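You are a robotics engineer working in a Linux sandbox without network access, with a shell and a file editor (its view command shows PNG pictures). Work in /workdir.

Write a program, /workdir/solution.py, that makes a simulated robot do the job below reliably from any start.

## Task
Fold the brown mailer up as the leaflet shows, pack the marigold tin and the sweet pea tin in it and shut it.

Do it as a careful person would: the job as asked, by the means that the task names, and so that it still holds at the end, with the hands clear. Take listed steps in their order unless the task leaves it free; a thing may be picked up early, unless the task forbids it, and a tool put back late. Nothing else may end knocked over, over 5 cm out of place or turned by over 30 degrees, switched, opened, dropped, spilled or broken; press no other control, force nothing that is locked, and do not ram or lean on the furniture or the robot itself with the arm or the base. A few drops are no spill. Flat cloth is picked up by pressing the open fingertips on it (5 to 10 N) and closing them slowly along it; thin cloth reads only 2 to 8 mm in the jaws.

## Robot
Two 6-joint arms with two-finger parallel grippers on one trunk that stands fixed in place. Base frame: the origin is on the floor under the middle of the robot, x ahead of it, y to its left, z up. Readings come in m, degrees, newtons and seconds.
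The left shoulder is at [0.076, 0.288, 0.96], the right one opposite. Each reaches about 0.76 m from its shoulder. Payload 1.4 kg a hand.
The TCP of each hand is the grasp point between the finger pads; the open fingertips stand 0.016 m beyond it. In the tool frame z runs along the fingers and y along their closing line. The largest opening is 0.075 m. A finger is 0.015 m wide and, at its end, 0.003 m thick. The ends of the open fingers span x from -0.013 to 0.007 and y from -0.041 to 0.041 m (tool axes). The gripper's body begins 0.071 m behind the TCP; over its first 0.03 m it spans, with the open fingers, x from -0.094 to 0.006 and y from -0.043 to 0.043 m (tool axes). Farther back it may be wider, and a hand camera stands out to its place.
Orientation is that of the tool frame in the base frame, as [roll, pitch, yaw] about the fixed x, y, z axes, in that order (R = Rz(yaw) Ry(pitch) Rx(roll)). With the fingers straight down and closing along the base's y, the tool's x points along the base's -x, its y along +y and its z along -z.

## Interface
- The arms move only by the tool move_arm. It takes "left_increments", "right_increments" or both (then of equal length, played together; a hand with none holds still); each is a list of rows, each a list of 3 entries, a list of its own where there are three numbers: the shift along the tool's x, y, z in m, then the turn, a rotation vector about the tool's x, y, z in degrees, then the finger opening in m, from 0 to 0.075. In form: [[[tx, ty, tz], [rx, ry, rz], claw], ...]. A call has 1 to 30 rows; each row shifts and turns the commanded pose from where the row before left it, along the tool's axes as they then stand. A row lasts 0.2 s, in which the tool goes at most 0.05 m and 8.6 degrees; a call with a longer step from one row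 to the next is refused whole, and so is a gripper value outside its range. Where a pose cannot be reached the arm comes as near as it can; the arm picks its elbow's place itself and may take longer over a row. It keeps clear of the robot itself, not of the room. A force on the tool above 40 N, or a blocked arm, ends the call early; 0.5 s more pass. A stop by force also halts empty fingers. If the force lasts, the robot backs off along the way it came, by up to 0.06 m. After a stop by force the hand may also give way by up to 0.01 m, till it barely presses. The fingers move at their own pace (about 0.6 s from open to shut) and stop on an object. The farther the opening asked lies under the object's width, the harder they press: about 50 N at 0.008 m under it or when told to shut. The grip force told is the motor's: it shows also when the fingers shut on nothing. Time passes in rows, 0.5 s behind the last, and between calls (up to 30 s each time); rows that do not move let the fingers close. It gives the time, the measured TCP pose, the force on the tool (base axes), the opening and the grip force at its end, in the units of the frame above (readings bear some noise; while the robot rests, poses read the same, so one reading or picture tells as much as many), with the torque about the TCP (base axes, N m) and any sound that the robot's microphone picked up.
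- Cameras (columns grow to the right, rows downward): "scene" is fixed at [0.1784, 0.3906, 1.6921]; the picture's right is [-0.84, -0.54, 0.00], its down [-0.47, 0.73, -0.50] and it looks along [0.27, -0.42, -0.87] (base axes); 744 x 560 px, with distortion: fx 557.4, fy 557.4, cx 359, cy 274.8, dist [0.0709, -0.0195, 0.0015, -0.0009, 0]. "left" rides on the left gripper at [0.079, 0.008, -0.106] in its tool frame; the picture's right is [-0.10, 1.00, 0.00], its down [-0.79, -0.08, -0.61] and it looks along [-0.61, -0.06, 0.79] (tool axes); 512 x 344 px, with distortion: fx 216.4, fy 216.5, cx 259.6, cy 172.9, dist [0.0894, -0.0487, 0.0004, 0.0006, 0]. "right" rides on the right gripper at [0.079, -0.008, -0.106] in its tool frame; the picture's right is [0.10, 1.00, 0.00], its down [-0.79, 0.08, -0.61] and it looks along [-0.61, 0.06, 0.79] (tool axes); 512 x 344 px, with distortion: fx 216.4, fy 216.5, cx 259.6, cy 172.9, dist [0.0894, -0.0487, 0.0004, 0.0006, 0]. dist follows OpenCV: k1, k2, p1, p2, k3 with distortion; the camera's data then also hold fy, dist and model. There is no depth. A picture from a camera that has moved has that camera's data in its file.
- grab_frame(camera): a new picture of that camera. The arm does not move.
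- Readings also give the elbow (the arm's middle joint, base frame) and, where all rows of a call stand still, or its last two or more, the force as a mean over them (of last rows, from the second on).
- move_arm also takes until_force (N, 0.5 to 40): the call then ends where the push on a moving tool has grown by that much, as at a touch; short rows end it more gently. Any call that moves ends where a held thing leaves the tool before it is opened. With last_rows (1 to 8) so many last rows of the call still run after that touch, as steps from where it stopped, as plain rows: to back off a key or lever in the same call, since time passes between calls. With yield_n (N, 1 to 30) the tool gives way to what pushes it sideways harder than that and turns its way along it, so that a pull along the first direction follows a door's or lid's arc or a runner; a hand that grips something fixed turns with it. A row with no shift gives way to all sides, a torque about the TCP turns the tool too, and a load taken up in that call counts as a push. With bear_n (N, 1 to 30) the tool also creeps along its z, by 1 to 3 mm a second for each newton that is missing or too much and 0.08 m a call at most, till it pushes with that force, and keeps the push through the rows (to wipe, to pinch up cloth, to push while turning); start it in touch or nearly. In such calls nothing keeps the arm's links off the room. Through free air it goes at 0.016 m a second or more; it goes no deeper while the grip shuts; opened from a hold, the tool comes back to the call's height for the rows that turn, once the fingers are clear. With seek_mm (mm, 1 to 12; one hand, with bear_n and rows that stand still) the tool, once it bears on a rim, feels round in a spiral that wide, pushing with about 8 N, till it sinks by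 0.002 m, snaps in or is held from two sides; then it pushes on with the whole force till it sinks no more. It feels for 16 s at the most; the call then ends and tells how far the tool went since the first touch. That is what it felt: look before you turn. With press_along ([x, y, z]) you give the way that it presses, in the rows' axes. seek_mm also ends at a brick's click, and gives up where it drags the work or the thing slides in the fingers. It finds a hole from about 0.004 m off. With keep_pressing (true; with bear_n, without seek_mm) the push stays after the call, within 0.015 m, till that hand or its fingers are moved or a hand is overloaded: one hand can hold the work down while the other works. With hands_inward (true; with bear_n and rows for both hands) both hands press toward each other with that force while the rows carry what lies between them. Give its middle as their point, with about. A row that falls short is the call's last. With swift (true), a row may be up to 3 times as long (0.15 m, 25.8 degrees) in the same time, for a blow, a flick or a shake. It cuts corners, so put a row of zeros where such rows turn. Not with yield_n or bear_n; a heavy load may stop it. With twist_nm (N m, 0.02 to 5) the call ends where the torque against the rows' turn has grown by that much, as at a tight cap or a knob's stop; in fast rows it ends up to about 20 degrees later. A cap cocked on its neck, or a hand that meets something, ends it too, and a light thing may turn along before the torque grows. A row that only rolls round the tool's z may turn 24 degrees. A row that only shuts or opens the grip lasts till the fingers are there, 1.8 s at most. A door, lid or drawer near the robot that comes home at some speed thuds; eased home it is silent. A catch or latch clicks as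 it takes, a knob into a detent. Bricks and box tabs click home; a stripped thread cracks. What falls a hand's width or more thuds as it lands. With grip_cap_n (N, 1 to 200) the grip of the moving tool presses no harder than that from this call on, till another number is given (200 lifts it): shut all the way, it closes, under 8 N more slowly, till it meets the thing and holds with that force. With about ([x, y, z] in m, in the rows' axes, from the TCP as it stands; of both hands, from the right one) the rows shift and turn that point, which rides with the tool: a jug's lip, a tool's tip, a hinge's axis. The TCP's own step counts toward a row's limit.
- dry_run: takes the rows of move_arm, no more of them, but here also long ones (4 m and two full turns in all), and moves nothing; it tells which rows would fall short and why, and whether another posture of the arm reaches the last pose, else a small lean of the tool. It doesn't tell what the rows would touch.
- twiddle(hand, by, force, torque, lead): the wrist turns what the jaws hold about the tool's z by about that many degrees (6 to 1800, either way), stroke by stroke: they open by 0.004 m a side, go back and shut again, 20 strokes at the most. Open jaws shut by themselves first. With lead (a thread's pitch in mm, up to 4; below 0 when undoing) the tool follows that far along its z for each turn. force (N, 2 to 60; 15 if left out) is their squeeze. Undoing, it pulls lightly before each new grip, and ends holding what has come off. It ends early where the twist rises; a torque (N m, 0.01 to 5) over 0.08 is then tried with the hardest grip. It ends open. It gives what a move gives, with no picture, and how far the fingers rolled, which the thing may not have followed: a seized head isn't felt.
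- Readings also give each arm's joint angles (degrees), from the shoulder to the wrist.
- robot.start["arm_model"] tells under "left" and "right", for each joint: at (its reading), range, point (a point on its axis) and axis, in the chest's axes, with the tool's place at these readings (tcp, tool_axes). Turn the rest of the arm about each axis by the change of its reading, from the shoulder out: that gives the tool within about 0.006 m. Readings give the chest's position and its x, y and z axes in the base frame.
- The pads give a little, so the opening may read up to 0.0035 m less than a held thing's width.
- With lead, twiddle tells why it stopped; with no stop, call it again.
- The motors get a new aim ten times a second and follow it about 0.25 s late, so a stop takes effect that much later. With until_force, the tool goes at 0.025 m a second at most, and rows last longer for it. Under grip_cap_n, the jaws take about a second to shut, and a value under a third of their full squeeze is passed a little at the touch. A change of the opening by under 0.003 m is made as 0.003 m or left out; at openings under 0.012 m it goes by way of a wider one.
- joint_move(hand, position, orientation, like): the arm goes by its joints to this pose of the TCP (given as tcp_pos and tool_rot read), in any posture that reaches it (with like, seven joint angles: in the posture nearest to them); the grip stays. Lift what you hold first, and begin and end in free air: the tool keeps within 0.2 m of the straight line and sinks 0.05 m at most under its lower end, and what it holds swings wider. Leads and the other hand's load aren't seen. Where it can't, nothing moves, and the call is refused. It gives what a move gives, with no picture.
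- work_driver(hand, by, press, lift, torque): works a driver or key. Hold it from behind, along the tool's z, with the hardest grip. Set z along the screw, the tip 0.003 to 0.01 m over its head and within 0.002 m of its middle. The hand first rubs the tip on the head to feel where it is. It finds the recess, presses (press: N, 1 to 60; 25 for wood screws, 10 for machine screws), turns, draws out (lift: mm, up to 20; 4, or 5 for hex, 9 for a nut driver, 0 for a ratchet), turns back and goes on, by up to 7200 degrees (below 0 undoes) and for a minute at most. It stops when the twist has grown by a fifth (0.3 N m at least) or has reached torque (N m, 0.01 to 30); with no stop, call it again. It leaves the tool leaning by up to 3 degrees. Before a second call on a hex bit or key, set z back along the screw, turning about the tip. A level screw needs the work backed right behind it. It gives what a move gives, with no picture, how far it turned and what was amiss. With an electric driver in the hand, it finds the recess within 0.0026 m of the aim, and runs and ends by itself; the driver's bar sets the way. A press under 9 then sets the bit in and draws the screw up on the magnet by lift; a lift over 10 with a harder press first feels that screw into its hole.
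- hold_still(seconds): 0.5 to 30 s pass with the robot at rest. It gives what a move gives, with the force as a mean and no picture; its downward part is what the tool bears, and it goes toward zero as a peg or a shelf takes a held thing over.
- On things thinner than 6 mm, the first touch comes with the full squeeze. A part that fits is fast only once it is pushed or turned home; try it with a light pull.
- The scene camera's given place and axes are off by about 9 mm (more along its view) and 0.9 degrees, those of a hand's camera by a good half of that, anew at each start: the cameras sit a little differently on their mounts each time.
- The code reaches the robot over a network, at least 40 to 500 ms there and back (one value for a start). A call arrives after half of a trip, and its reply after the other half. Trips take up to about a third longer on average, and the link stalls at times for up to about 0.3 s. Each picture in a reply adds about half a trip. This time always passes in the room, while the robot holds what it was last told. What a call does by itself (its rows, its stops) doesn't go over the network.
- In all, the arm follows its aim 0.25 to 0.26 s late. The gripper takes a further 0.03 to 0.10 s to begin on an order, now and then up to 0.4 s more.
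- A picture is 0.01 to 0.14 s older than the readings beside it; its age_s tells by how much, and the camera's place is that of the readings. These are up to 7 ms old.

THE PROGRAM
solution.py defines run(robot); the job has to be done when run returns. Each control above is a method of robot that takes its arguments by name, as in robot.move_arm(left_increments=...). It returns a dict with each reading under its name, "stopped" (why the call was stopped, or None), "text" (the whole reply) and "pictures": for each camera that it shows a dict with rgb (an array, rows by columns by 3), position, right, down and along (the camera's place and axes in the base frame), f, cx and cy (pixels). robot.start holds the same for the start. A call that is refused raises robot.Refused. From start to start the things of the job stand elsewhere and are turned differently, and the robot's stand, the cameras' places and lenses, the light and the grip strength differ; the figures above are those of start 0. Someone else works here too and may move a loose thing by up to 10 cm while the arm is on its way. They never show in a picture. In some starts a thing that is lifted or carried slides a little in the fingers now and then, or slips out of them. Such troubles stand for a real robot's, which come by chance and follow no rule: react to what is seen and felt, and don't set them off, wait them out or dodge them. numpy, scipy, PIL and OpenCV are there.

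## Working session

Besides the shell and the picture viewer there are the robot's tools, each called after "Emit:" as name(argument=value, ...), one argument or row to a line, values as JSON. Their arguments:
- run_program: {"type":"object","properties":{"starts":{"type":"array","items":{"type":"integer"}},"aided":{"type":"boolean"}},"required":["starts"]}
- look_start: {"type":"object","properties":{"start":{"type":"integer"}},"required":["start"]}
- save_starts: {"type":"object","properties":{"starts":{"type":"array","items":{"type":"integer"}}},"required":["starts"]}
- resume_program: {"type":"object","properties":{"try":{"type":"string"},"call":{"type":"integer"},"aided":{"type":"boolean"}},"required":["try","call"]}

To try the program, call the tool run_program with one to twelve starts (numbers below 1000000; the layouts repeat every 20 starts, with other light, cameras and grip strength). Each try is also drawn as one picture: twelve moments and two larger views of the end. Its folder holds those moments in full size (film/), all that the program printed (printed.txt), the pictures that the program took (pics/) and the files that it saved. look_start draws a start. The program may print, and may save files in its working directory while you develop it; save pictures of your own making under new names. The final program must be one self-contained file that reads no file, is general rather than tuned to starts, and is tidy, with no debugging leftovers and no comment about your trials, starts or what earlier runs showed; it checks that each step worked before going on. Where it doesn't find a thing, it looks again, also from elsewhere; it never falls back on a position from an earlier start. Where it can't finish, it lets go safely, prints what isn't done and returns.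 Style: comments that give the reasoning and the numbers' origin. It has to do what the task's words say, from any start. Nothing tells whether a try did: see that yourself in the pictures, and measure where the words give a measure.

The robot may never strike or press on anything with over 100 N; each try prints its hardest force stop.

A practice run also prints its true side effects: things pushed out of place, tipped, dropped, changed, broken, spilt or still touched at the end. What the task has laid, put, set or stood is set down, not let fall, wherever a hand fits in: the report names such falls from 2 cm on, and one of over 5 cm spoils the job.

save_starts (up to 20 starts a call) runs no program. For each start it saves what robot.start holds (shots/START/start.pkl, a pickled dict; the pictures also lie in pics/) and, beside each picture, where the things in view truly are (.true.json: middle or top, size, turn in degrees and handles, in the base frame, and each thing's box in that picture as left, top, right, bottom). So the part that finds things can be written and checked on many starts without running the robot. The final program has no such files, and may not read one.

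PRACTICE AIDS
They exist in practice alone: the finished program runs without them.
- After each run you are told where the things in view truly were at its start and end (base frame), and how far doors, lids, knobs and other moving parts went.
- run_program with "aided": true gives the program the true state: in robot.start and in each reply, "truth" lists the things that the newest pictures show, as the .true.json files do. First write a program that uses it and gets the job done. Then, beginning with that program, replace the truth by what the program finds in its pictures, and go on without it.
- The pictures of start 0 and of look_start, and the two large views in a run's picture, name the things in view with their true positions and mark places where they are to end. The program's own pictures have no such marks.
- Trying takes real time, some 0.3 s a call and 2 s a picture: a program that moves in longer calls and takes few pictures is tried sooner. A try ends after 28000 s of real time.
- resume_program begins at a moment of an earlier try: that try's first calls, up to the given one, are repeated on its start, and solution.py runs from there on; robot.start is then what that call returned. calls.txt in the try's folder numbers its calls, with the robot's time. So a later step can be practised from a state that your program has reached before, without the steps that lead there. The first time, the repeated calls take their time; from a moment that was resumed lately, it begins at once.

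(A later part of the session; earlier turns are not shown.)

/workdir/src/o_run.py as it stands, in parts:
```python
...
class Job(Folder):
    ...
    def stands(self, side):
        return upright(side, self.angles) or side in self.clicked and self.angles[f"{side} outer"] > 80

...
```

```bash
cd /workdir; sed -i 's/self.angles\[f"{side} outer"\] > 80/self.angles.get(f"{side} outer", 0) > 80/' src/o_run.py; ./mk.sh z1.py; cp solution.py /tmp/solA.py; (./mockall.sh /tmp/solA.py 1 19 &) ; grep -n "^def wing_stroke" -A22 src/g_strokes.py; grep -h "f[lr]w" runs/08[89]_*/story.txt | sed 's/;to \([-0-9,]*\) ;[lr] [0-9~]* ;[0-9]* [0-9.]*[^;]*/to \1 /g' | cut -c1-130
```

```text
227:def wing_stroke(side, angles):
228-    """The front one of two open fingers sweeps the wing round, low down so that the lid does not fold instead.
229-    Then the other finger is behind the lid, and the jaws fold the wing right over."""
230-    name, sign, lid = f"{side} wing", side_of(side), angles["lid"]
231-
232-    def key(fold, radius, gap, give=0, height=44, off=0, **more):
233-        folds = {"back": 90, "lid": lid + give, name: fold}
234-        point, way = on_panel(name, folds, sign * (78 + radius), 105.4 + height, 1.5 + off)
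235-        force = (off == 0 and fold < 135) * way * (35 + 0.2 * fold) / radius
236-        return Key(point + (gap + FINGER) / 2 * BACK, gap=gap, force=force, angles=folds, **more)
237-
238-    rest = angles.get(name, 0)
239-    give = np.interp(rest, (0, 35), (24, 14))      # the lid yields by some 25 degrees before a fresh crease does
240-    sweep = blend([(rest, 28, 48, 0, 36), (max(rest, 35), 31, 50, give, 40), (max(rest, 65), 32, 52, give - 2, 45),
241-                   (100, 31, 52, give / 3, 46), (125, 29, 44, 0, 44)], 3)
242-    shut = [key(fold, 28, gap) for fold, gap in ((140, 22), (160, 12), (172, 6))]
243-    away = [Key(vec(sign * u, 40, w), gap=70, angles={name: 95}, touching=u < 120) for u, w in ((62, 92), (100, 105), (135, 135))]
244-    above, near = (key(rest, 28, 48, 0, 36, 18, touching=False) for _ in range(2))
245-    above.frame[:3, 3] += 40 * sign * X + 30 * Z
246-    return Stroke(leanings(BACK, [sign * lean for lean in range(-80, -49, 5)], 0), above=[above], near=[near],
247-                  sweep=[key(*row) for row in sweep], shut=shut, away=away)
248-
249-
739 flw to 350,-30,-105 ;l 50~5 ;79 0.82 l=4 lw=18 | slid13
784 flw to 375,60,90 to 375,60,90 ;r 75 ;86 0.80 l=-1 lw=97 |
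845 frw to 350,60,75 ;l 50~5 ;91 0.82 l=4 li=89 rw=18 |
887 frw ;l 50~5 ;94 0.81 l=-1 rw=96 |
698 flw to 450,60,105 to 450,60,105 ;r 50 ;77 0.84 l=-1 lw=99 |
756 frw to 325,90,75 to 325,90,75 ;l 50~5 ;84 0.81 rw=98 |
813 flw to 400,60,90 to 400,60,90 to 400,60,90 ;r 75 ;93 0.86 l=-2 lw=98 |
886 frw to 400,30,75 ;l 50~5 ;98 0.79 rw=99 |
699 flw to 325,120,-90 to 325,120,-90 ;l 55 ;77 0.75 l=-1 lw=97 |
757 frw to 350,60,-75 ;r 55~5 ;82 0.67 rw=98 |
773 flw to 300,90,-105 ;l 50 ;84 0.74 l=-1 lw=97 |
815 frw to 350,90,-75 ;r 55~5 ;89 0.71 rw=97 |
803 flw to 350,60,-90 ;l 65 ;86 0.72 b=91 l=0 t=16 lw=26 | slid21
845 flw to 325,0,-105 ;l 50 ;! there is no free way for the right hand ['begin', 'begin', 'come'] ;89 0.77 |
868 flw to 375,0,90 to 375,0,90 to 375,0,90 ;r 65 ;98 0.78 lw=97 |
944 frw ;l 65~5 ;101 0.81 rw=97 |
748 flw to 325,120,-90 ;l 55 ;80 0.76 l=-1 lw=98 |
790 frw to 325,120,-75 ;r 65~5 ;85 0.65 rw=97 |
766 flw to 400,60,90 to 400,60,90 ;r 80 ;84 0.65 l=-1 lt=53 li=60 lw=99 lfe=86 lbe=86 |
823 frw to 400,30,75 ;l 50~5 ;89 0.71 b=90 rw=97 | li+31
755 flw to 325,0,-105 ;l 55 ;81 0.79 l=-2 lw=97 |
798 frw to 325,0,-75 ;r 50~5 ;86 0.75 rw=98 |
792 flw to 325,120,-90 ;l 50 ;84 0.82 l=-1 lw=96 |
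835 frw to 350,60,-75 ;r 65~5 ;89 0.79 rw=98 |
681 flw to 350,-30,-105 ;l 55 ;73 0.77 l=-2 lw=97 |
725 frw to 325,90,-75 ;r 65~5 ;78 0.74 rw=98 |
684 flw to 375,60,90 ;r 65 ;70 0.81 l=4 lw=20 |
728 flw ;r 70 ;73 0.84 l=-0 lw=97 |
755 frw to 350,60,75 ;l 50~5 ;78 0.84 l=4 rw=18 | slid14
796 frw ;l 50~5 ;81 0.80 l=-0 rw=99 |
702 flw to 325,120,-90 ;l 50 ;75 0.84 l=-1 lw=99 |
745 frw to 350,60,-75 ;r 50~5 ;aim 79 0.86/154 9 ;80 0.81 rw=98 |
847 flw to 425,60,90 ;r 60 ;89 0.78 b=91 l=4 t=15 lw=22 |
890 flw to 375,60,90 ;r 75 ;94 0.80 l=-1 lw=98 |
932 frw to 375,30,75 ;l 55~5 ;99 0.80 l=4 rw=18 | slid21
975 frw ;l 50~5 ;102 0.81 | slid17
998 frw to 375,90,75 ;l 50~5 ;aim 105 0.51/193 9 ;aim 106 0.72/127 11 ;107 0.79 l=4 |
1043 frw to 500,180,-165 ;r 75~5 ;112 0.83 l=-2 rw=99 |
702 flw to 300,150,-75 to 300,150,-90 ;l 50 ;77 0.81 l=-1 lw=98 |
759 frw to 325,90,-75 ;r 65~12 ;82 0.79 rw=99 |
811 flw to 425,60,90 to 425,60,90 to 425,60,90 ;r 75 ;92 0.78 l=0 lw=100 |
881 frw to 475,180,-165 ;r 75~5 ;97 0.83 rw=99 |
```

```bash
sleep 200; while pgrep -f mockbot >/dev/null; do sleep 5; done; cat /tmp/mockall.txt
```

```text
DONE 575 calls, cpu 153 again: {} help 0  mock 19 sim 1463 s, 547 calls, 28 pics, cpu 155 s 

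DONE 623 calls, cpu 247 again: {} help 0  mock 1 sim 1639 s, 595 calls, 28 pics, cpu 250 s 
```

Emit:
run_program(
  starts=[80,81,82,83,84,85,86,87,90,93,96,97],
  aided=true,
)

```text
start 80: the program ran to its end; ended at 3332 s after 1217 calls; force stops 0; side effects: none; picture: runs/090_start80/film.png
truly, at the start (base frame, m): brown mailer middle [0.374, 0.116, 0.741], turned -60.0 degrees; marigold tin middle [0.531, -0.302, 0.764], turned 38.0 degrees; brown mailer inside top [0.378, 0.118, 0.742], turned -60.0 degrees; sweet pea tin middle [0.469, -0.234, 0.764], turned 47.0 degrees; brown mailer front wall middle [0.306, 0.077, 0.741], turned to 0.0 degrees (shut 90.0, open 0.0); brown mailer left front ear middle [0.254, 0.17, 0.741], turned to -0.0 degrees (shut 90.0, open 0.0); brown mailer left outer wall middle [0.319, 0.213, 0.741], turned to -0.0 degrees (shut 90.0, open 0.0); brown mailer left wall top middle [0.304, 0.238, 0.741], turned to 0.0 degrees (shut 90.0, open 0.0); brown mailer right front ear middle [0.36, -0.015, 0.741], turned to -0.0 degrees (shut 90.0, open 0.0); brown mailer back wall middle [0.443, 0.156, 0.741], turned to -0.0 degrees (shut 90.0, open 0.0); brown mailer right outer wall middle [0.43, 0.019, 0.741], turned to -0.0 degrees (shut 90.0, open 0.0); brown mailer left inner wall middle [0.291, 0.262, 0.741], turned to 0.0 degrees (shut 90.0, open 0.0); brown mailer left back ear middle [0.389, 0.247, 0.741], turned to 0.0 degrees (shut 90.0, open 0.0); brown mailer right wall top middle [0.444, -0.006, 0.741], turned to 0.0 degrees (shut 90.0, open 0.0); brown mailer right back ear middle [0.495, 0.062, 0.741], turned to 0.0 degrees (shut 90.0, open 0.0); brown mailer right inner wall middle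 [0.458, -0.03, 0.741], turned to 0.0 degrees (shut 90.0, open 0.0)
truly, at the end (base frame, m): brown mailer middle [0.37, 0.056, 0.741], turned 152.0 degrees; seed tin board middle [0.5, -0.268, 0.745], turned 42.0 degrees
truly, parts that move: brown mailer front wall turns from 90 (shut) to 0 (open) degrees: 0 at the start, 0 to 162.9 on the way, 89.7 at the end; brown mailer left front ear turns from 90 (shut) to 0 (open) degrees: -0 at the start, -72.9 to 159.1 on the way, 89.5 at the end; brown mailer left outer wall turns from 90 (shut) to 0 (open) degrees: -0 at the start, -0.1 to 90.8 on the way, 89.5 at the end; brown mailer left wall top turns from 90 (shut) to 0 (open) degrees: 0 at the start, -0.3 to 101.5 on the way, 88.2 at the end; brown mailer right front ear turns from 90 (shut) to 0 (open) degrees: -0 at the start, -72.9 to 154.8 on the way, 89.5 at the end; brown mailer back wall turns from 90 (shut) to 0 (open) degrees: -0 at the start, -0.1 to 162.9 on the way, 90.8 at the end; brown mailer right outer wall turns from 90 (shut) to 0 (open) degrees: -0 at the start, -0.1 to 90.5 on the way, 89.5 at the end; brown mailer left inner wall turns from 90 (shut) to 0 (open) degrees: 0 at the start, -0.3 to 97.4 on the way, 91 at the end
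DONE 1217 calls, cpu 455 again: {'prif': 2, 'sbw': 2, 'flw': 4, 'sl': 2} help 0

start 81: the program ran to its end; ended at 5093 s after 1709 calls; force stops 0; side effects: none; picture: runs/090_start81/film.png
truly, at the start (base frame, m): brown mailer middle [0.205, 0.174, 0.741], turned -76.0 degrees; marigold tin middle [0.243, -0.078, 0.764], turned -97.0 degrees; brown mailer inside top [0.209, 0.175, 0.742], turned -76.0 degrees; sweet pea tin middle [0.335, -0.082, 0.764], turned -88.0 degrees; brown mailer left lid wing middle [0.337, 0.306, 0.741], turned to 0.0 degrees (shut 90.0, open 0.0); brown mailer lid middle [0.358, 0.212, 0.741], turned to -0.0 degrees (shut 90.0, open 0.0); brown mailer tuck flap middle [0.431, 0.23, 0.741], turned to -0.0 degrees (shut 90.0, open 0.0); brown mailer left back ear middle [0.255, 0.296, 0.741], turned to 0.0 degrees (shut 90.0, open 0.0); brown mailer back wall middle [0.282, 0.193, 0.741], turned to -0.0 degrees (shut 90.0, open 0.0); brown mailer right lid wing middle [0.383, 0.118, 0.741], turned to 0.0 degrees (shut 90.0, open 0.0); brown mailer left outer wall middle [0.178, 0.283, 0.741], turned to -0.0 degrees (shut 90.0, open 0.0); brown mailer right back ear middle [0.306, 0.089, 0.741], turned to 0.0 degrees (shut 90.0, open 0.0); brown mailer left wall top middle [0.172, 0.31, 0.741], turned to 0.0 degrees (shut 90.0, open 0.0); brown mailer left inner wall middle [0.165, 0.338, 0.741], turned to 0.0 degrees (shut 90.0, open 0.0); mailer leaflet middle [0.643, 0.206, 0.873], turned -107.0 degrees; brown mailer right outer wall middle [0.232, 0.065, 0.741], turned to -0.0 degrees (shut 90.0, open 0.0)
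truly, at the end (base frame, m): brown mailer front wall middle [0.312, 0.141, 0.767], turned to 89.7 degrees (shut 90.0, open 0.0); brown mailer tuck flap middle [0.312, 0.139, 0.766], turned to 88.0 degrees (shut 90.0, open 0.0); yellow t-shirt middle [0.61, -0.306, 0.768], its own corners (two of the hem, then the upper outer ends) [[0.547, -0.288, 0.742], [0.576, -0.375, 0.742], [0.606, -0.402, 0.741], [0.566, -0.224, 0.741]], the middle of its top edge [0.71, -0.327, 0.742], 20% lying open; brown mailer right front ear middle [0.226, 0.142, 0.766], turned to 89.5 degrees (shut 90.0, open 0.0); brown mailer right wall top middle [0.217, 0.113, 0.793], turned to 88.0 degrees (shut 90.0, open 0.0)
truly, parts that move: brown mailer left lid wing turns from 90 (shut) to 0 (open) degrees: 0 at the start, -1.9 to 172 on the way, 98.6 at the end; brown mailer lid turns from 90 (shut) to 0 (open) degrees: -0 at the start, -52.9 to 91.5 on the way, 91.5 at the end; brown mailer tuck flap turns from 90 (shut) to 0 (open) degrees: -0 at the start, -0 to 113.7 on the way, 88 at the end; brown mailer left back ear turns from 90 (shut) to 0 (open) degrees: 0 at the start, -57.4 to 165.2 on the way, 89.5 at the end; brown mailer back wall turns from 90 (shut) to 0 (open) degrees: -0 at the start, -0.1 to 157.9 on the way, 90.8 at the end; brown mailer right lid wing turns from 90 (shut) to 0 (open) degrees: 0 at the start, 0 to 172 on the way, 98.9 at the end; brown mailer left outer wall turns from 90 (shut) to 0 (open) degrees: -0 at the start, -0.1 to 90.5 on the way, 89.5 at the end; brown mailer right back ear turns from 90 (shut) to 0 (open) degrees: 0 at the start, -57.4 to 165.2 on the way, 89.5 at the end
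DONE 1709 calls, cpu 579 again: {'rbw': 4, 'rfw': 2} help 0

start 82: the program ran to its end; ended at 2883 s after 1084 calls; force stops 0; side effects: none; picture: runs/090_start82/film.png
truly, at the start (base frame, m): brown mailer middle [0.29, 0.258, 0.741], turned -86.0 degrees; marigold tin middle [0.412, -0.043, 0.764], turned 90.0 degrees; brown mailer inside top [0.294, 0.259, 0.742], turned -86.0 degrees; sweet pea tin middle [0.32, -0.05, 0.764], turned 99.0 degrees; brown mailer back wall middle [0.369, 0.264, 0.741], turned to -0.0 degrees (shut 90.0, open 0.0); brown mailer front wall middle [0.211, 0.253, 0.741], turned to 0.0 degrees (shut 90.0, open 0.0); brown mailer left outer wall middle [0.282, 0.37, 0.741], turned to -0.0 degrees (shut 90.0, open 0.0); brown mailer right outer wall middle [0.298, 0.147, 0.741], turned to -0.0 degrees (shut 90.0, open 0.0); brown mailer left back ear middle [0.36, 0.371, 0.741], turned to 0.0 degrees (shut 90.0, open 0.0); brown mailer right back ear middle [0.375, 0.158, 0.741], turned to 0.0 degrees (shut 90.0, open 0.0); brown mailer left front ear middle [0.204, 0.359, 0.741], turned to -0.0 degrees (shut 90.0, open 0.0); brown mailer right front ear middle [0.22, 0.146, 0.741], turned to -0.0 degrees (shut 90.0, open 0.0); brown mailer left wall top middle [0.28, 0.398, 0.741], turned to 0.0 degrees (shut 90.0, open 0.0); brown mailer right wall top middle [0.3, 0.119, 0.741], turned to 0.0 degrees (shut 90.0, open 0.0); brown mailer lid middle [0.447, 0.27, 0.741], turned to -0.0 degrees (shut 90.0, open 0.0); brown mailer left inner wall middle [0.278, 0.426, 0.741], turned to 0.0 degrees (shut 90.0, open 0.0)
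truly, at the end (base frame, m): brown mailer middle [0.276, 0.118, 0.741], turned 179.0 degrees; brown mailer front wall middle [0.276, 0.171, 0.767], turned to 89.7 degrees (shut 90.0, open 0.0); brown mailer tuck flap middle [0.276, 0.169, 0.766], turned to 88.0 degrees (shut 90.0, open 0.0); brown mailer lid middle [0.275, 0.117, 0.791], turned to 91.5 degrees (shut 90.0, open 0.0); brown mailer left wall top middle [0.359, 0.116, 0.793], turned to 87.3 degrees (shut 90.0, open 0.0); brown mailer left lid wing middle [0.35, 0.117, 0.772], turned to 97.6 degrees (shut 90.0, open 0.0)
truly, parts that move: brown mailer back wall turns from 90 (shut) to 0 (open) degrees: -0 at the start, -0.1 to 164.1 on the way, 90.8 at the end; brown mailer front wall turns from 90 (shut) to 0 (open) degrees: 0 at the start, 0 to 162.6 on the way, 89.7 at the end; brown mailer left outer wall turns from 90 (shut) to 0 (open) degrees: -0 at the start, -0.1 to 90.5 on the way, 89.5 at the end; brown mailer right outer wall turns from 90 (shut) to 0 (open) degrees: -0 at the start, -0.1 to 90.5 on the way, 89.5 at the end; brown mailer left back ear turns from 90 (shut) to 0 (open) degrees: 0 at the start, -77.6 to 164.5 on the way, 89.5 at the end; brown mailer right back ear turns from 90 (shut) to 0 (open) degrees: 0 at the start, -77.6 to 164.3 on the way, 89.5 at the end; brown mailer left front ear turns from 90 (shut) to 0 (open) degrees: -0 at the start, -72.1 to 171.7 on the way, 89.5 at the end; brown mailer right front ear turns from 90 (shut) to 0 (open) degrees: -0 at the start, -72.1 to 159 on the way, 89.5 at the end
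DONE 1084 calls, cpu 470 again: {'pff': 2, 'frw': 2, 'sl': 2} help 0

start 83: the program ran to its end; ended at 2752 s after 1062 calls; force stops 0; side effects: none; picture: runs/090_start83/film.png
truly, at the start (base frame, m): brown mailer middle [0.391, 0.16, 0.741], turned -121.0 degrees; marigold tin middle [0.411, -0.24, 0.764], turned -61.0 degrees; brown mailer inside top [0.394, 0.158, 0.742], turned -121.0 degrees; sweet pea tin middle [0.488, -0.19, 0.764], turned -53.0 degrees; brown mailer right front ear middle [0.269, 0.109, 0.741], turned to -0.0 degrees (shut 90.0, open 0.0); brown mailer front wall middle [0.323, 0.201, 0.741], turned to 0.0 degrees (shut 90.0, open 0.0); brown mailer right outer wall middle [0.333, 0.064, 0.741], turned to -0.0 degrees (shut 90.0, open 0.0); brown mailer right wall top middle [0.318, 0.04, 0.741], turned to 0.0 degrees (shut 90.0, open 0.0); brown mailer right inner wall middle [0.304, 0.016, 0.741], turned to 0.0 degrees (shut 90.0, open 0.0); brown mailer right back ear middle [0.402, 0.029, 0.741], turned to 0.0 degrees (shut 90.0, open 0.0); brown mailer back wall middle [0.459, 0.119, 0.741], turned to -0.0 degrees (shut 90.0, open 0.0); brown mailer left front ear middle [0.379, 0.292, 0.741], turned to -0.0 degrees (shut 90.0, open 0.0); brown mailer left outer wall middle [0.448, 0.256, 0.741], turned to -0.0 degrees (shut 90.0, open 0.0); brown mailer left wall top middle [0.463, 0.28, 0.741], turned to 0.0 degrees (shut 90.0, open 0.0); brown mailer left back ear middle [0.512, 0.211, 0.741], turned to 0.0 degrees (shut 90.0, open 0.0); brown mailer right lid wing middle [0.478, -0.005, 0.741], turned to 0.0 degrees (shut 90.0, open 0.0)
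truly, at the end (base frame, m): seed tin board middle [0.449, -0.215, 0.745], turned -57.0 degrees
truly, parts that move: brown mailer right front ear turns from 90 (shut) to 0 (open) degrees: -0 at the start, -73.5 to 158.4 on the way, 89.5 at the end; brown mailer front wall turns from 90 (shut) to 0 (open) degrees: 0 at the start, 0 to 163.4 on the way, 89.7 at the end; brown mailer right outer wall turns from 90 (shut) to 0 (open) degrees: -0 at the start, -0.1 to 90.5 on the way, 89.5 at the end; brown mailer right wall top turns from 90 (shut) to 0 (open) degrees: 0 at the start, -0.2 to 103.3 on the way, 88.5 at the end; brown mailer right inner wall turns from 90 (shut) to 0 (open) degrees: 0 at the start, -0.4 to 101.6 on the way, 91.3 at the end; brown mailer right back ear turns from 90 (shut) to 0 (open) degrees: 0 at the start, -72.5 to 162.7 on the way, 89.5 at the end; brown mailer back wall turns from 90 (shut) to 0 (open) degrees: -0 at the start, -0 to 162.8 on the way, 90.8 at the end; brown mailer left front ear turns from 90 (shut) to 0 (open) degrees: -0 at the start, -73.5 to 166.8 on the way, 89.5 at the end
DONE 1062 calls, cpu 392 again: {'sbw': 2, 'flw': 2, 'sl': 4} help 0

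start 84: the program ran to its end; ended at 2549 s after 939 calls; force stops 0; side effects: none; picture: runs/090_start84/film.png
truly, at the start (base frame, m): brown mailer middle [0.36, 0.143, 0.741], turned -116.0 degrees; marigold tin middle [0.485, -0.129, 0.764], turned 65.0 degrees; brown mailer inside top [0.363, 0.141, 0.742], turned -116.0 degrees; sweet pea tin middle [0.399, -0.095, 0.764], turned 73.0 degrees; brown mailer front wall middle [0.289, 0.178, 0.741], turned to 0.0 degrees (shut 90.0, open 0.0); brown mailer right front ear middle [0.242, 0.082, 0.741], turned to -0.0 degrees (shut 90.0, open 0.0); brown mailer right outer wall middle [0.31, 0.043, 0.741], turned to -0.0 degrees (shut 90.0, open 0.0); brown mailer right wall top middle [0.297, 0.017, 0.741], turned to 0.0 degrees (shut 90.0, open 0.0); brown mailer back wall middle [0.431, 0.108, 0.741], turned to -0.0 degrees (shut 90.0, open 0.0); brown mailer left front ear middle [0.337, 0.273, 0.741], turned to -0.0 degrees (shut 90.0, open 0.0); brown mailer right inner wall middle [0.285, -0.008, 0.741], turned to 0.0 degrees (shut 90.0, open 0.0); brown mailer right back ear middle [0.382, 0.013, 0.741], turned to 0.0 degrees (shut 90.0, open 0.0); brown mailer left outer wall middle [0.409, 0.243, 0.741], turned to -0.0 degrees (shut 90.0, open 0.0); brown mailer left wall top middle [0.422, 0.269, 0.741], turned to 0.0 degrees (shut 90.0, open 0.0); brown mailer left back ear middle [0.477, 0.204, 0.741], turned to 0.0 degrees (shut 90.0, open 0.0); brown mailer left inner wall middle [0.434, 0.294, 0.741], turned to 0.0 degrees (shut 90.0, open 0.0)
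truly, at the end (base frame, m): brown mailer front wall middle [0.352, 0.15, 0.767], turned to 89.7 degrees (shut 90.0, open 0.0); brown mailer tuck flap middle [0.352, 0.148, 0.766], turned to 88.1 degrees (shut 90.0, open 0.0); brown mailer right wall top middle [0.257, 0.12, 0.793], turned to 88.0 degrees (shut 90.0, open 0.0)
truly, parts that move: brown mailer front wall turns from 90 (shut) to 0 (open) degrees: 0 at the start, 0 to 163.8 on the way, 89.7 at the end; brown mailer right front ear turns from 90 (shut) to 0 (open) degrees: -0 at the start, -76.2 to 162.1 on the way, 89.5 at the end; brown mailer right outer wall turns from 90 (shut) to 0 (open) degrees: -0 at the start, -0.3 to 90.5 on the way, 89.5 at the end; brown mailer right wall top turns from 90 (shut) to 0 (open) degrees: 0 at the start, -3.3 to 102.8 on the way, 88 at the end; brown mailer back wall turns from 90 (shut) to 0 (open) degrees: -0 at the start, -0.1 to 162.7 on the way, 90.8 at the end; brown mailer left front ear turns from 90 (shut) to 0 (open) degrees: -0 at the start, -76.2 to 170.8 on the way, 89.5 at the end; brown mailer right inner wall turns from 90 (shut) to 0 (open) degrees: 0 at the start, -0.5 to 95.2 on the way, 92 at the end; brown mailer right back ear turns from 90 (shut) to 0 (open) degrees: 0 at the start, -72.6 to 163.1 on the way, 89.5 at the end
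DONE 939 calls, cpu 296 again: {'prif': 2} help 0

start 85: the program ran to its end; ended at 2568 s after 917 calls; force stops 1, the hardest at 40 N; side effects: none; picture: runs/090_start85/film.png
truly, at the start (base frame, m): brown mailer middle [0.336, 0.158, 0.741], turned -87.0 degrees; marigold tin middle [0.469, -0.187, 0.764], turned 33.0 degrees; brown mailer inside top [0.34, 0.158, 0.742], turned -87.0 degrees; sweet pea tin middle [0.414, -0.113, 0.764], turned 41.0 degrees; brown mailer left back ear middle [0.407, 0.269, 0.741], turned to 0.0 degrees (shut 90.0, open 0.0); brown mailer left outer wall middle [0.329, 0.27, 0.741], turned to -0.0 degrees (shut 90.0, open 0.0); brown mailer left wall top middle [0.328, 0.298, 0.741], turned to 0.0 degrees (shut 90.0, open 0.0); brown mailer left inner wall middle [0.326, 0.326, 0.741], turned to 0.0 degrees (shut 90.0, open 0.0); brown mailer back wall middle [0.415, 0.162, 0.741], turned to -0.0 degrees (shut 90.0, open 0.0); brown mailer left front ear middle [0.252, 0.26, 0.741], turned to -0.0 degrees (shut 90.0, open 0.0); brown mailer left lid wing middle [0.49, 0.264, 0.741], turned to 0.0 degrees (shut 90.0, open 0.0); brown mailer lid middle [0.494, 0.167, 0.741], turned to -0.0 degrees (shut 90.0, open 0.0); brown mailer front wall middle [0.257, 0.153, 0.741], turned to 0.0 degrees (shut 90.0, open 0.0); brown mailer right back ear middle [0.42, 0.056, 0.741], turned to 0.0 degrees (shut 90.0, open 0.0); brown mailer right outer wall middle [0.342, 0.046, 0.741], turned to -0.0 degrees (shut 90.0, open 0.0); brown mailer tuck flap middle [0.569, 0.171, 0.741], turned to -0.0 degrees (shut 90.0, open 0.0)
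truly, at the end (base frame, m): brown mailer left wall top middle [0.312, 0.167, 0.793], turned to 87.8 degrees (shut 90.0, open 0.0); brown mailer left outer wall middle [0.312, 0.169, 0.767], turned to 89.5 degrees (shut 90.0, open 0.0); brown mailer left lid wing middle [0.313, 0.158, 0.772], turned to 98.3 degrees (shut 90.0, open 0.0)
truly, parts that move: brown mailer left back ear turns from 90 (shut) to 0 (open) degrees: 0 at the start, -74.6 to 171.2 on the way, 89.5 at the end; brown mailer left outer wall turns from 90 (shut) to 0 (open) degrees: -0 at the start, -0.1 to 90.5 on the way, 89.5 at the end; brown mailer left wall top turns from 90 (shut) to 0 (open) degrees: 0 at the start, 0 to 103 on the way, 87.8 at the end; brown mailer left inner wall turns from 90 (shut) to 0 (open) degrees: 0 at the start, -0.5 to 96.6 on the way, 91.9 at the end; brown mailer back wall turns from 90 (shut) to 0 (open) degrees: -0 at the start, -0 to 163.1 on the way, 91.2 at the end; brown mailer left front ear turns from 90 (shut) to 0 (open) degrees: -0 at the start, -72 to 165.4 on the way, 89.5 at the end; brown mailer left lid wing turns from 90 (shut) to 0 (open) degrees: 0 at the start, 0 to 172 on the way, 98.3 at the end; brown mailer lid turns from 90 (shut) to 0 (open) degrees: -0 at the start, -52.3 to 91.1 on the way, 91.1 at the end
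DONE 917 calls, cpu 330 again: {'plif': 2, 'rfw': 2} help 0

start 86: the program ran to its end; ended at 3825 s after 1272 calls; force stops 0; side effects: none; picture: runs/090_start86/film.png
truly, at the start (base frame, m): brown mailer middle [0.439, 0.224, 0.741], turned -109.0 degrees; marigold tin middle [0.476, -0.135, 0.764], turned -60.0 degrees; brown mailer inside top [0.443, 0.223, 0.742], turned -109.0 degrees; sweet pea tin middle [0.551, -0.083, 0.764], turned -51.0 degrees; brown mailer front wall middle [0.364, 0.25, 0.741], turned to 0.0 degrees (shut 90.0, open 0.0); brown mailer right front ear middle [0.33, 0.149, 0.741], turned to -0.0 degrees (shut 90.0, open 0.0); brown mailer left front ear middle [0.401, 0.35, 0.741], turned to -0.0 degrees (shut 90.0, open 0.0); brown mailer right outer wall middle [0.402, 0.118, 0.741], turned to -0.0 degrees (shut 90.0, open 0.0); brown mailer right wall top middle [0.393, 0.091, 0.741], turned to 0.0 degrees (shut 90.0, open 0.0); brown mailer right inner wall middle [0.384, 0.065, 0.741], turned to 0.0 degrees (shut 90.0, open 0.0); brown mailer left outer wall middle [0.476, 0.33, 0.741], turned to -0.0 degrees (shut 90.0, open 0.0); brown mailer back wall middle [0.514, 0.198, 0.741], turned to -0.0 degrees (shut 90.0, open 0.0); brown mailer left wall top middle [0.485, 0.356, 0.741], turned to 0.0 degrees (shut 90.0, open 0.0); brown mailer right back ear middle [0.477, 0.098, 0.741], turned to 0.0 degrees (shut 90.0, open 0.0); brown mailer left inner wall middle [0.494, 0.383, 0.741], turned to 0.0 degrees (shut 90.0, open 0.0); brown mailer left back ear middle [0.548, 0.299, 0.741], turned to 0.0 degrees (shut 90.0, open 0.0)
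truly, at the end (base frame, m): 
truly, parts that move: brown mailer front wall turns from 90 (shut) to 0 (open) degrees: 0 at the start, 0 to 162.2 on the way, 89.7 at the end; brown mailer right front ear turns from 90 (shut) to 0 (open) degrees: -0 at the start, -71.4 to 166.1 on the way, 89.5 at the end; brown mailer left front ear turns from 90 (shut) to 0 (open) degrees: -0 at the start, -71.4 to 161.6 on the way, 89.5 at the end; brown mailer right outer wall turns from 90 (shut) to 0 (open) degrees: -0 at the start, -0.1 to 90.5 on the way, 89.5 at the end; brown mailer right wall top turns from 90 (shut) to 0 (open) degrees: 0 at the start, 0 to 102.3 on the way, 88.5 at the end; brown mailer right inner wall turns from 90 (shut) to 0 (open) degrees: 0 at the start, -0.4 to 97.9 on the way, 91.3 at the end; brown mailer left outer wall turns from 90 (shut) to 0 (open) degrees: -0 at the start, -0.1 to 90.5 on the way, 89.5 at the end; brown mailer back wall turns from 90 (shut) to 0 (open) degrees: -0 at the start, -0 to 157.3 on the way, 90.8 at the end
DONE 1272 calls, cpu 492 again: {'prif': 2, 'rbw': 2, 'rfw': 3, 'frfei': 2, 'sbw': 2, 'frw': 2, 'sl': 2} help 0

start 87: the program ran to its end; ended at 3208 s after 1222 calls; force stops 0; side effects: none; picture: runs/090_start87/film.png
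truly, at the start (base frame, m): brown mailer middle [0.374, 0.243, 0.741], turned -101.0 degrees; marigold tin middle [0.401, -0.098, 0.764], turned -158.0 degrees; brown mailer inside top [0.378, 0.242, 0.742], turned -101.0 degrees; sweet pea tin middle [0.442, -0.181, 0.764], turned -150.0 degrees; brown mailer front wall middle [0.296, 0.258, 0.741], turned to 0.0 degrees (shut 90.0, open 0.0); brown mailer right outer wall middle [0.352, 0.133, 0.741], turned to -0.0 degrees (shut 90.0, open 0.0); brown mailer right front ear middle [0.276, 0.153, 0.741], turned to -0.0 degrees (shut 90.0, open 0.0); brown mailer right wall top middle [0.346, 0.105, 0.741], turned to 0.0 degrees (shut 90.0, open 0.0); brown mailer back wall middle [0.452, 0.227, 0.741], turned to -0.0 degrees (shut 90.0, open 0.0); brown mailer right back ear middle [0.429, 0.123, 0.741], turned to 0.0 degrees (shut 90.0, open 0.0); brown mailer right inner wall middle [0.341, 0.078, 0.741], turned to 0.0 degrees (shut 90.0, open 0.0); brown mailer left front ear middle [0.318, 0.362, 0.741], turned to -0.0 degrees (shut 90.0, open 0.0); brown mailer left outer wall middle [0.395, 0.352, 0.741], turned to -0.0 degrees (shut 90.0, open 0.0); brown mailer left back ear middle [0.471, 0.332, 0.741], turned to 0.0 degrees (shut 90.0, open 0.0); brown mailer left wall top middle [0.401, 0.38, 0.741], turned to 0.0 degrees (shut 90.0, open 0.0); brown mailer lid middle [0.528, 0.212, 0.741], turned to -0.0 degrees (shut 90.0, open 0.0)
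truly, at the end (base frame, m): brown mailer right wall top middle [0.312, 0.149, 0.793], turned to 88.3 degrees (shut 90.0, open 0.0); brown mailer right outer wall middle [0.311, 0.151, 0.767], turned to 89.5 degrees (shut 90.0, open 0.0); brown mailer right lid wing middle [0.319, 0.144, 0.772], turned to 95.9 degrees (shut 90.0, open 0.0); seed tin board middle [0.421, -0.139, 0.745], turned -154.0 degrees
truly, parts that move: brown mailer front wall turns from 90 (shut) to 0 (open) degrees: 0 at the start, 0 to 162.3 on the way, 89.7 at the end; brown mailer right outer wall turns from 90 (shut) to 0 (open) degrees: -0 at the start, -0.1 to 90.5 on the way, 89.5 at the end; brown mailer right front ear turns from 90 (shut) to 0 (open) degrees: -0 at the start, -71.7 to 157.9 on the way, 89.5 at the end; brown mailer right wall top turns from 90 (shut) to 0 (open) degrees: 0 at the start, 0 to 103.2 on the way, 88.3 at the end; brown mailer back wall turns from 90 (shut) to 0 (open) degrees: -0 at the start, -0 to 162.8 on the way, 90.8 at the end; brown mailer right back ear turns from 90 (shut) to 0 (open) degrees: 0 at the start, -71.8 to 158.1 on the way, 89.5 at the end; brown mailer right inner wall turns from 90 (shut) to 0 (open) degrees: 0 at the start, -0.2 to 102.5 on the way, 91.4 at the end; brown mailer left front ear turns from 90 (shut) to 0 (open) degrees: -0 at the start, -71.7 to 163.8 on the way, 89.5 at the end
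DONE 1222 calls, cpu 430 again: {'sbw': 3, 'flw': 3, 'frw': 2, 'sl': 3} help 0

start 90: the program ran to its end; ended at 2489 s after 898 calls; force stops 0; side effects: none; picture: runs/090_start90/film.png
truly, at the start (base frame, m): brown mailer middle [0.247, 0.114, 0.741], turned -80.0 degrees; marigold tin middle [0.261, -0.211, 0.764], turned -71.0 degrees; brown mailer inside top [0.251, 0.115, 0.742], turned -80.0 degrees; sweet pea tin middle [0.346, -0.175, 0.764], turned -63.0 degrees; brown mailer back wall middle [0.326, 0.127, 0.741], turned to -0.0 degrees (shut 90.0, open 0.0); brown mailer right back ear middle [0.342, 0.022, 0.741], turned to 0.0 degrees (shut 90.0, open 0.0); brown mailer lid middle [0.403, 0.14, 0.741], turned to -0.0 degrees (shut 90.0, open 0.0); seed tin board middle [0.303, -0.193, 0.745], turned -67.0 degrees; brown mailer right outer wall middle [0.266, 0.004, 0.741], turned to -0.0 degrees (shut 90.0, open 0.0); brown mailer right lid wing middle [0.421, 0.045, 0.741], turned to 0.0 degrees (shut 90.0, open 0.0); brown mailer right wall top middle [0.271, -0.024, 0.741], turned to 0.0 degrees (shut 90.0, open 0.0); brown mailer left back ear middle [0.306, 0.232, 0.741], turned to 0.0 degrees (shut 90.0, open 0.0); brown mailer front wall middle [0.169, 0.101, 0.741], turned to 0.0 degrees (shut 90.0, open 0.0); brown mailer right inner wall middle [0.275, -0.052, 0.741], turned to 0.0 degrees (shut 90.0, open 0.0); brown mailer left lid wing middle [0.389, 0.236, 0.741], turned to 0.0 degrees (shut 90.0, open 0.0); brown mailer left outer wall middle [0.228, 0.224, 0.741], turned to -0.0 degrees (shut 90.0, open 0.0)
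truly, at the end (base frame, m): new plum jam jar middle [0.53, 0.78, 0.896], turned -10.0 degrees; yellow t-shirt middle [0.61, -0.406, 0.768], its own corners (two of the hem, then the upper outer ends) [[0.547, -0.388, 0.742], [0.575, -0.475, 0.742], [0.606, -0.502, 0.741], [0.566, -0.324, 0.741]], the middle of its top edge [0.71, -0.427, 0.742], 20% lying open; brown mailer left wall top middle [0.303, 0.172, 0.793], turned to 87.4 degrees (shut 90.0, open 0.0); seed tin board middle [0.303, -0.193, 0.745], turned -67.0 degrees; brown mailer left outer wall middle [0.302, 0.174, 0.767], turned to 89.5 degrees (shut 90.0, open 0.0); brown mailer left inner wall middle [0.303, 0.169, 0.768], turned to 92.3 degrees (shut 90.0, open 0.0); brown mailer left lid wing middle [0.304, 0.163, 0.772], turned to 98.1 degrees (shut 90.0, open 0.0); new apple sauce jar middle [0.63, 0.78, 0.896], turned -10.0 degrees
truly, parts that move: brown mailer back wall turns from 90 (shut) to 0 (open) degrees: -0 at the start, -0 to 163.5 on the way, 91.1 at the end; brown mailer right back ear turns from 90 (shut) to 0 (open) degrees: 0 at the start, -75.9 to 158.6 on the way, 89.5 at the end; brown mailer lid turns from 90 (shut) to 0 (open) degrees: -0 at the start, -52.6 to 91.2 on the way, 91.2 at the end; brown mailer right outer wall turns from 90 (shut) to 0 (open) degrees: -0 at the start, -0.1 to 90.5 on the way, 89.5 at the end; brown mailer right lid wing turns from 90 (shut) to 0 (open) degrees: 0 at the start, 0 to 172 on the way, 97.9 at the end; brown mailer right wall top turns from 90 (shut) to 0 (open) degrees: 0 at the start, 0 to 102.8 on the way, 88 at the end; brown mailer left back ear turns from 90 (shut) to 0 (open) degrees: 0 at the start, -75.9 to 162 on the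 way, 89.5 at the end; brown mailer front wall turns from 90 (shut) to 0 (open) degrees: 0 at the start, 0 to 162.8 on the way, 89.4 at the end
DONE 898 calls, cpu 292 again: {'prif': 2} help 0

start 93: the program ran to its end; ended at 3398 s after 1212 calls; force stops 1, the hardest at 42 N; side effects: none; picture: runs/090_start93/film.png
truly, at the start (base frame, m): brown mailer middle [0.329, 0.071, 0.741], turned -116.0 degrees; marigold tin middle [0.344, -0.22, 0.764], turned -47.0 degrees; brown mailer inside top [0.332, 0.069, 0.742], turned -116.0 degrees; sweet pea tin middle [0.407, -0.153, 0.766], turned -39.0 degrees; seed tin board middle [0.375, -0.187, 0.747], turned -43.0 degrees; brown mailer front wall middle [0.258, 0.106, 0.741], turned to 0.0 degrees (shut 90.0, open 0.0); brown mailer right front ear middle [0.212, 0.009, 0.741], turned to -0.0 degrees (shut 90.0, open 0.0); brown mailer right lid wing middle [0.429, -0.087, 0.741], turned to -0.2 degrees (shut 90.0, open 0.0); brown mailer right back ear middle [0.351, -0.059, 0.741], turned to 0.0 degrees (shut 90.0, open 0.0); brown mailer right outer wall middle [0.279, -0.03, 0.741], turned to -0.0 degrees (shut 90.0, open 0.0); brown mailer left front ear middle [0.306, 0.201, 0.741], turned to 0.0 degrees (shut 90.0, open 0.0); brown mailer right inner wall middle [0.254, -0.08, 0.741], turned to -0.0 degrees (shut 90.0, open 0.0); brown mailer left outer wall middle [0.378, 0.171, 0.741], turned to 0.0 degrees (shut 90.0, open 0.0); brown mailer right wall top middle [0.267, -0.055, 0.741], turned to -0.0 degrees (shut 90.0, open 0.0); brown mailer back wall middle [0.4, 0.035, 0.741], turned to 0.0 degrees (shut 90.0, open 0.0); brown mailer left wall top middle [0.391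, 0.197, 0.741], turned to 0.0 degrees (shut 90.0, open 0.0)
truly, at the end (base frame, m): seed tin board middle [0.387, -0.197, 0.745], turned -53.0 degrees; brown mailer right wall top middle [0.28, 0.116, 0.793], turned to 88.4 degrees (shut 90.0, open 0.0); brown mailer right outer wall middle [0.279, 0.118, 0.767], turned to 89.5 degrees (shut 90.0, open 0.0)
truly, parts that move: brown mailer front wall turns from 90 (shut) to 0 (open) degrees: 0 at the start, 0 to 164.6 on the way, 89.6 at the end; brown mailer right front ear turns from 90 (shut) to 0 (open) degrees: -0 at the start, -79.8 to 167.4 on the way, 89.5 at the end; brown mailer right lid wing turns from 90 (shut) to 0 (open) degrees: -0.2 at the start, -0.2 to 172 on the way, 97.9 at the end; brown mailer right back ear turns from 90 (shut) to 0 (open) degrees: 0 at the start, -72.2 to 161.9 on the way, 89.5 at the end; brown mailer right outer wall turns from 90 (shut) to 0 (open) degrees: -0 at the start, -0.1 to 90.5 on the way, 89.5 at the end; brown mailer left front ear turns from 90 (shut) to 0 (open) degrees: 0 at the start, -79.8 to 164.1 on the way, 89.5 at the end; brown mailer right inner wall turns from 90 (shut) to 0 (open) degrees: -0 at the start, -0.1 to 95.3 on the way, 90.8 at the end; brown mailer left outer wall turns from 90 (shut) to 0 (open) degrees: 0 at the start, -0.1 to 90.5 on the way, 89.5 at the end
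DONE 1212 calls, cpu 444 again: {'ptf': 2, 'rfw': 2, 'rrfi': 2, 'flw': 3, 'frw': 3} help 0

start 96: the program ran to its end; ended at 655 s after 219 calls; force stops 0; side effects: none; picture: runs/090_start96/film.png
truly, at the start (base frame, m): brown mailer middle [0.371, 0.231, 0.741], turned -61.0 degrees; marigold tin middle [0.487, -0.13, 0.764], turned 95.0 degrees; brown mailer inside top [0.374, 0.233, 0.742], turned -61.0 degrees; sweet pea tin middle [0.396, -0.144, 0.764], turned 103.0 degrees; brown mailer front wall middle [0.301, 0.193, 0.741], turned to 0.0 degrees (shut 90.0, open 0.0); brown mailer back wall middle [0.44, 0.27, 0.741], turned to -0.0 degrees (shut 90.0, open 0.0); brown mailer right outer wall middle [0.425, 0.133, 0.741], turned to -0.0 degrees (shut 90.0, open 0.0); brown mailer right front ear middle [0.354, 0.1, 0.741], turned to -0.0 degrees (shut 90.0, open 0.0); brown mailer right wall top middle [0.438, 0.109, 0.741], turned to 0.0 degrees (shut 90.0, open 0.0); brown mailer right back ear middle [0.49, 0.176, 0.741], turned to 0.0 degrees (shut 90.0, open 0.0); brown mailer left outer wall middle [0.317, 0.329, 0.741], turned to -0.0 degrees (shut 90.0, open 0.0); brown mailer left front ear middle [0.251, 0.287, 0.741], turned to -0.0 degrees (shut 90.0, open 0.0); brown mailer right inner wall middle [0.452, 0.084, 0.741], turned to 0.0 degrees (shut 90.0, open 0.0); brown mailer left back ear middle [0.387, 0.362, 0.741], turned to 0.0 degrees (shut 90.0, open 0.0); brown mailer left wall top middle [0.303, 0.354, 0.741], turned to 0.0 degrees (shut 90.0, open 0.0); brown mailer lid middle [0.509, 0.308, 0.741], turned to -0.0 degrees (shut 90.0, open 0.0)
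truly, at the end (base frame, m): brown mailer middle [0.371, 0.231, 0.741], turned -61.0 degrees; marigold tin middle [0.487, -0.13, 0.764], turned 95.0 degrees; brown mailer inside top [0.374, 0.233, 0.742], turned -61.0 degrees; sweet pea tin middle [0.396, -0.144, 0.764], turned 103.0 degrees; brown mailer left inner wall middle [0.289, 0.379, 0.741], turned to -0.0 degrees (shut 90.0, open 0.0); brown mailer left wall top middle [0.303, 0.354, 0.741], turned to -0.0 degrees (shut 90.0, open 0.0); brown mailer left back ear middle [0.387, 0.362, 0.741], turned to 0.0 degrees (shut 90.0, open 0.0); brown mailer left outer wall middle [0.317, 0.329, 0.741], turned to 0.0 degrees (shut 90.0, open 0.0); brown mailer left lid wing middle [0.464, 0.393, 0.741], turned to 0.0 degrees (shut 90.0, open 0.0); brown mailer left front ear middle [0.251, 0.287, 0.741], turned to 0.0 degrees (shut 90.0, open 0.0); brown mailer back wall middle [0.44, 0.27, 0.741], turned to -0.0 degrees (shut 90.0, open 0.0); brown mailer lid middle [0.509, 0.308, 0.741], turned to 0.0 degrees (shut 90.0, open 0.0); brown mailer front wall middle [0.301, 0.193, 0.741], turned to 0.0 degrees (shut 90.0, open 0.0); brown mailer tuck flap middle [0.575, 0.344, 0.741], turned to -0.0 degrees (shut 90.0, open 0.0)
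truly, parts that move: brown mailer front wall turns from 90 (shut) to 0 (open) degrees: 0 at the start, 0 to 0 on the way, 0 at the end; brown mailer back wall turns from 90 (shut) to 0 (open) degrees: -0 at the start, -0 to -0 on the way, -0 at the end; brown mailer right outer wall turns from 90 (shut) to 0 (open) degrees: -0 at the start, -0 to -0 on the way, 0 at the end; brown mailer right front ear turns from 90 (shut) to 0 (open) degrees: -0 at the start, -0 to -0 on the way, 0 at the end; brown mailer right wall top turns from 90 (shut) to 0 (open) degrees: 0 at the start, 0 to 0 on the way, -0 at the end; brown mailer right back ear turns from 90 (shut) to 0 (open) degrees: 0 at the start, 0 to 0 on the way, 0 at the end; brown mailer left outer wall turns from 90 (shut) to 0 (open) degrees: -0 at the start, -0 to -0 on the way, 0 at the end; brown mailer left front ear turns from 90 (shut) to 0 (open) degrees: -0 at the start, -0 to -0 on the way, 0 at the end
STOP the things on the table could not be made out 219 calls, cpu 30 again: {} help 0

start 97: the program ran to its end; ended at 3046 s after 1085 calls; force stops 1, the hardest at 40 N; side effects: none; picture: runs/090_start97/film.png
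truly, at the start (base frame, m): brown mailer middle [0.356, 0.076, 0.741], turned -77.0 degrees; marigold tin middle [0.4, -0.254, 0.764], turned -82.0 degrees; brown mailer inside top [0.36, 0.076, 0.742], turned -77.0 degrees; sweet pea tin middle [0.49, -0.235, 0.764], turned -74.0 degrees; brown mailer front wall middle [0.279, 0.058, 0.741], turned to 0.0 degrees (shut 90.0, open 0.0); brown mailer left outer wall middle [0.331, 0.185, 0.741], turned to -0.0 degrees (shut 90.0, open 0.0); brown mailer left front ear middle [0.256, 0.162, 0.741], turned to -0.0 degrees (shut 90.0, open 0.0); brown mailer left wall top middle [0.324, 0.212, 0.741], turned to 0.0 degrees (shut 90.0, open 0.0); brown mailer back wall middle [0.434, 0.094, 0.741], turned to -0.0 degrees (shut 90.0, open 0.0); brown mailer left back ear middle [0.408, 0.197, 0.741], turned to 0.0 degrees (shut 90.0, open 0.0); brown mailer left inner wall middle [0.318, 0.239, 0.741], turned to 0.0 degrees (shut 90.0, open 0.0); brown mailer right front ear middle [0.304, -0.046, 0.741], turned to -0.0 degrees (shut 90.0, open 0.0); brown mailer right outer wall middle [0.381, -0.034, 0.741], turned to -0.0 degrees (shut 90.0, open 0.0); brown mailer right wall top middle [0.388, -0.061, 0.741], turned to 0.0 degrees (shut 90.0, open 0.0); brown mailer right back ear middle [0.456, -0.011, 0.741], turned to 0.0 degrees (shut 90.0, open 0.0); brown mailer lid middle [0.51, 0.111, 0.741], turned to -0.0 degrees (shut 90.0, open 0.0)
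truly, at the end (base frame, m): brown mailer middle [0.435, 0.163, 0.741], turned -72.0 degrees; marigold tin middle [0.4, -0.254, 0.764], turned -82.0 degrees; brown mailer inside top [0.438, 0.164, 0.742], turned -72.0 degrees; sweet pea tin middle [0.49, -0.235, 0.764], turned -74.0 degrees; brown mailer left wall top middle [0.397, 0.275, 0.784], turned to 43.0 degrees (shut 90.0, open 0.0); brown mailer left lid wing middle [0.462, 0.274, 0.847], turned to -0.0 degrees (shut 90.0, open 0.0); brown mailer left inner wall middle [0.405, 0.252, 0.795], turned to 65.2 degrees (shut 90.0, open 0.0); brown mailer left outer wall middle [0.402, 0.26, 0.762], turned to 51.9 degrees (shut 90.0, open 0.0); seed tin board middle [0.445, -0.244, 0.745], turned -78.0 degrees; brown mailer left front ear middle [0.379, 0.233, 0.765], turned to 88.4 degrees (shut 90.0, open 0.0); brown mailer tuck flap middle [0.492, 0.182, 0.92], turned to 14.2 degrees (shut 90.0, open 0.0); brown mailer lid middle [0.493, 0.182, 0.845], turned to -0.0 degrees (shut 90.0, open 0.0); brown mailer front wall middle [0.384, 0.146, 0.767], turned to 90.1 degrees (shut 90.0, open 0.0)
truly, parts that move: brown mailer front wall turns from 90 (shut) to 0 (open) degrees: 0 at the start, 0 to 163.2 on the way, 90.1 at the end; brown mailer left outer wall turns from 90 (shut) to 0 (open) degrees: -0 at the start, -0.1 to 90.5 on the way, 51.9 at the end; brown mailer left front ear turns from 90 (shut) to 0 (open) degrees: -0 at the start, -74.1 to 166.6 on the way, 88.4 at the end; brown mailer left wall top turns from 90 (shut) to 0 (open) degrees: 0 at the start, -0.6 to 79.4 on the way, 43 at the end; brown mailer back wall turns from 90 (shut) to 0 (open) degrees: -0 at the start, -0.1 to 162.8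 on the way, 85.8 at the end; brown mailer left back ear turns from 90 (shut) to 0 (open) degrees: 0 at the start, -72.9 to 166 on the way, 87.7 at the end; brown mailer left inner wall turns from 90 (shut) to 0 (open) degrees: 0 at the start, -0.3 to 109.7 on the way, 65.2 at the end; brown mailer right front ear turns from 90 (shut) to 0 (open) degrees: -0 at the start, -74.1 to 163.6 on the way, 81.9 at the end
STOP 8 attempts to roll the left flap in have failed 1085 calls, cpu 348 again: {'plif': 2, 'pff': 2, 'rfw': 2, 'sbw': 3, 'rlfi': 8} help 0
```

```bash
cd /workdir; cat runs/090_start96/out.txt | head; tail -n 12 runs/090_start97/story.txt | cut -c1-330
```

```text
Looking again: the pictures of the flat mailer do not agree with each other.
Looking again: the pictures of the flat mailer do not agree with each other.
Looking again: the pictures of the flat mailer do not agree with each other.
Looking again: the pictures of the flat mailer do not agree with each other.
674 rlfi ;l 30 ;71 0.78 lo=51 lt=43 li=62 |
703 rlfi ;l 30 ;74 0.77 b=87 |
733 rlfi ;to 400,120,-90 ;l 0 ;76 0.85 | ;l 24 ;79 0.87 |
783 rlfi ;to 400,30,-90 ;l 0 ;81 0.83 | ;to 400,30,-90 ;l 0 ;83 0.82 | li+6 ;l 24 ;86 0.84 li=65 | li+5
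846 sbw ;l 48 ;88 0.79 b=91 |
863 rlfi ;to 450,0,-120 ;l 0 ;90 0.80 | ;l 24 ;93 0.78 f=84 b=87 |
912 sfw ;l 24 ;95 0.81 f=88 |
927 rlfi ;to 375,-30,-135 ;l 0 ;97 0.69 f=91 | ;l 30 ;100 0.75 |
975 rlfi ;to 475,120,-105 ;l 0 ;102 0.85 | ;l 24 ;105 0.85 b=84 |
1022 sbw ;l 48 ;107 0.87 b=89 rfe=82 |
1037 rlfi ;to 450,150,-75 ;l 0 ;109 0.88 | ;l 24 ;112 0.88 |
STOP 8 attempts to roll the left flap in have failed
```

```bash
cd /workdir; for s in 80 82 83 86 87; do echo $s; grep "^[0-9]* \(ll\|sl\)" runs/090_start$s/story.txt | cut -c1-250; done; grep -h -o ";! [^;]*" runs/090_*/story.txt | cut -c1-150 | sort | uniq -c | sort -rn
```

```text
80
1154 ll ;l 20 ;121 0.85 l=20 t=48 |
1167 sl ;l 20 ;124 0.84 l=49 |
1193 sl ;l 0 ;127 0.82 l=92 t=88 |
82
991 ll ;to 275,120,-180 ;l 0 ;102 0.70 | ;to 275,120,-180 ;l 0 ;104 0.73 | ;l 20 ;106 0.77 l=27 |
1040 sl ;l 10 ;! the left arm stopped: row 21 (row 21: the arm would meet the other arm;short by 0.009 m and 1.0 degrees) ['begin', 'begin', 'come'] ;108 0.70 |
1057 sl ;to 275,120,150 ;l 0 ;111 0.80 l=92 t=88 | t+50
83
940 ll ;l 20 ;96 0.84 l=21 |
954 sl ;l 10 ;99 0.81 l=50 t=46 |
981 sl ;l 10 ;102 0.81 t=49 |
1009 sl ;to 375,0,165 ;l 10 ;! the left arm stopped: row 9 (row 9: the arm would meet the other arm;short by 0.004 m and 0.0 degrees) ['shut_lid', 'play', 'move'] ;105 0.83 l=54 |
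1039 sl ;to 375,0,165 ;l 30 ;108 0.79 l=92 t=88 |
86
1204 ll ;r 40 ;131 0.87 l=16 t=47 |
1218 sl ;r 30 ;134 0.86 l=51 t=50 |
1246 sl ;to 425,60,-30 ;r 30 ;137 0.85 l=92 t=88 |
87
1136 ll ;l 10 ;122 0.78 l=21 |
1149 sl ;l 10 ;125 0.77 l=49 |
1174 sl ;l 10 ;128 0.76 |
1199 sl ;to 375,60,165 ;l 10 ;131 0.80 l=92 t=88 |
      2 ;! the box does not get to its place ['arrange', 'bring_to_hand'] 
      1 ;! the right arm stopped: stopped in row 20 (right hand): the force on the tool passed its limit at 40 N (the rea ['raise_wall', 'overfold', 'play'] 
      1 ;! the right arm stopped: stopped in row 18 (right hand): the force on the tool passed its limit at 42 N (the rea ['raise_wall', 'overfold', 'play'] 
      1 ;! the right arm stopped: row 3 (row 3: the arm would meet the other arm
      1 ;! the right arm stopped: row 29 (row 29: the arm would meet the other arm
      1 ;! the right arm stopped: row 10 (row 10: the arm would meet the other arm
      1 ;! the left arm stopped: stopped in row 1 (left hand): the force on the tool passed its limit at 40 N (the readin ['prise', 'play', 'move'] 
      1 ;! the left arm stopped: row 9 (row 9: the arm would meet the other arm
      1 ;! the left arm stopped: row 21 (row 21: the arm would meet the other arm
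```

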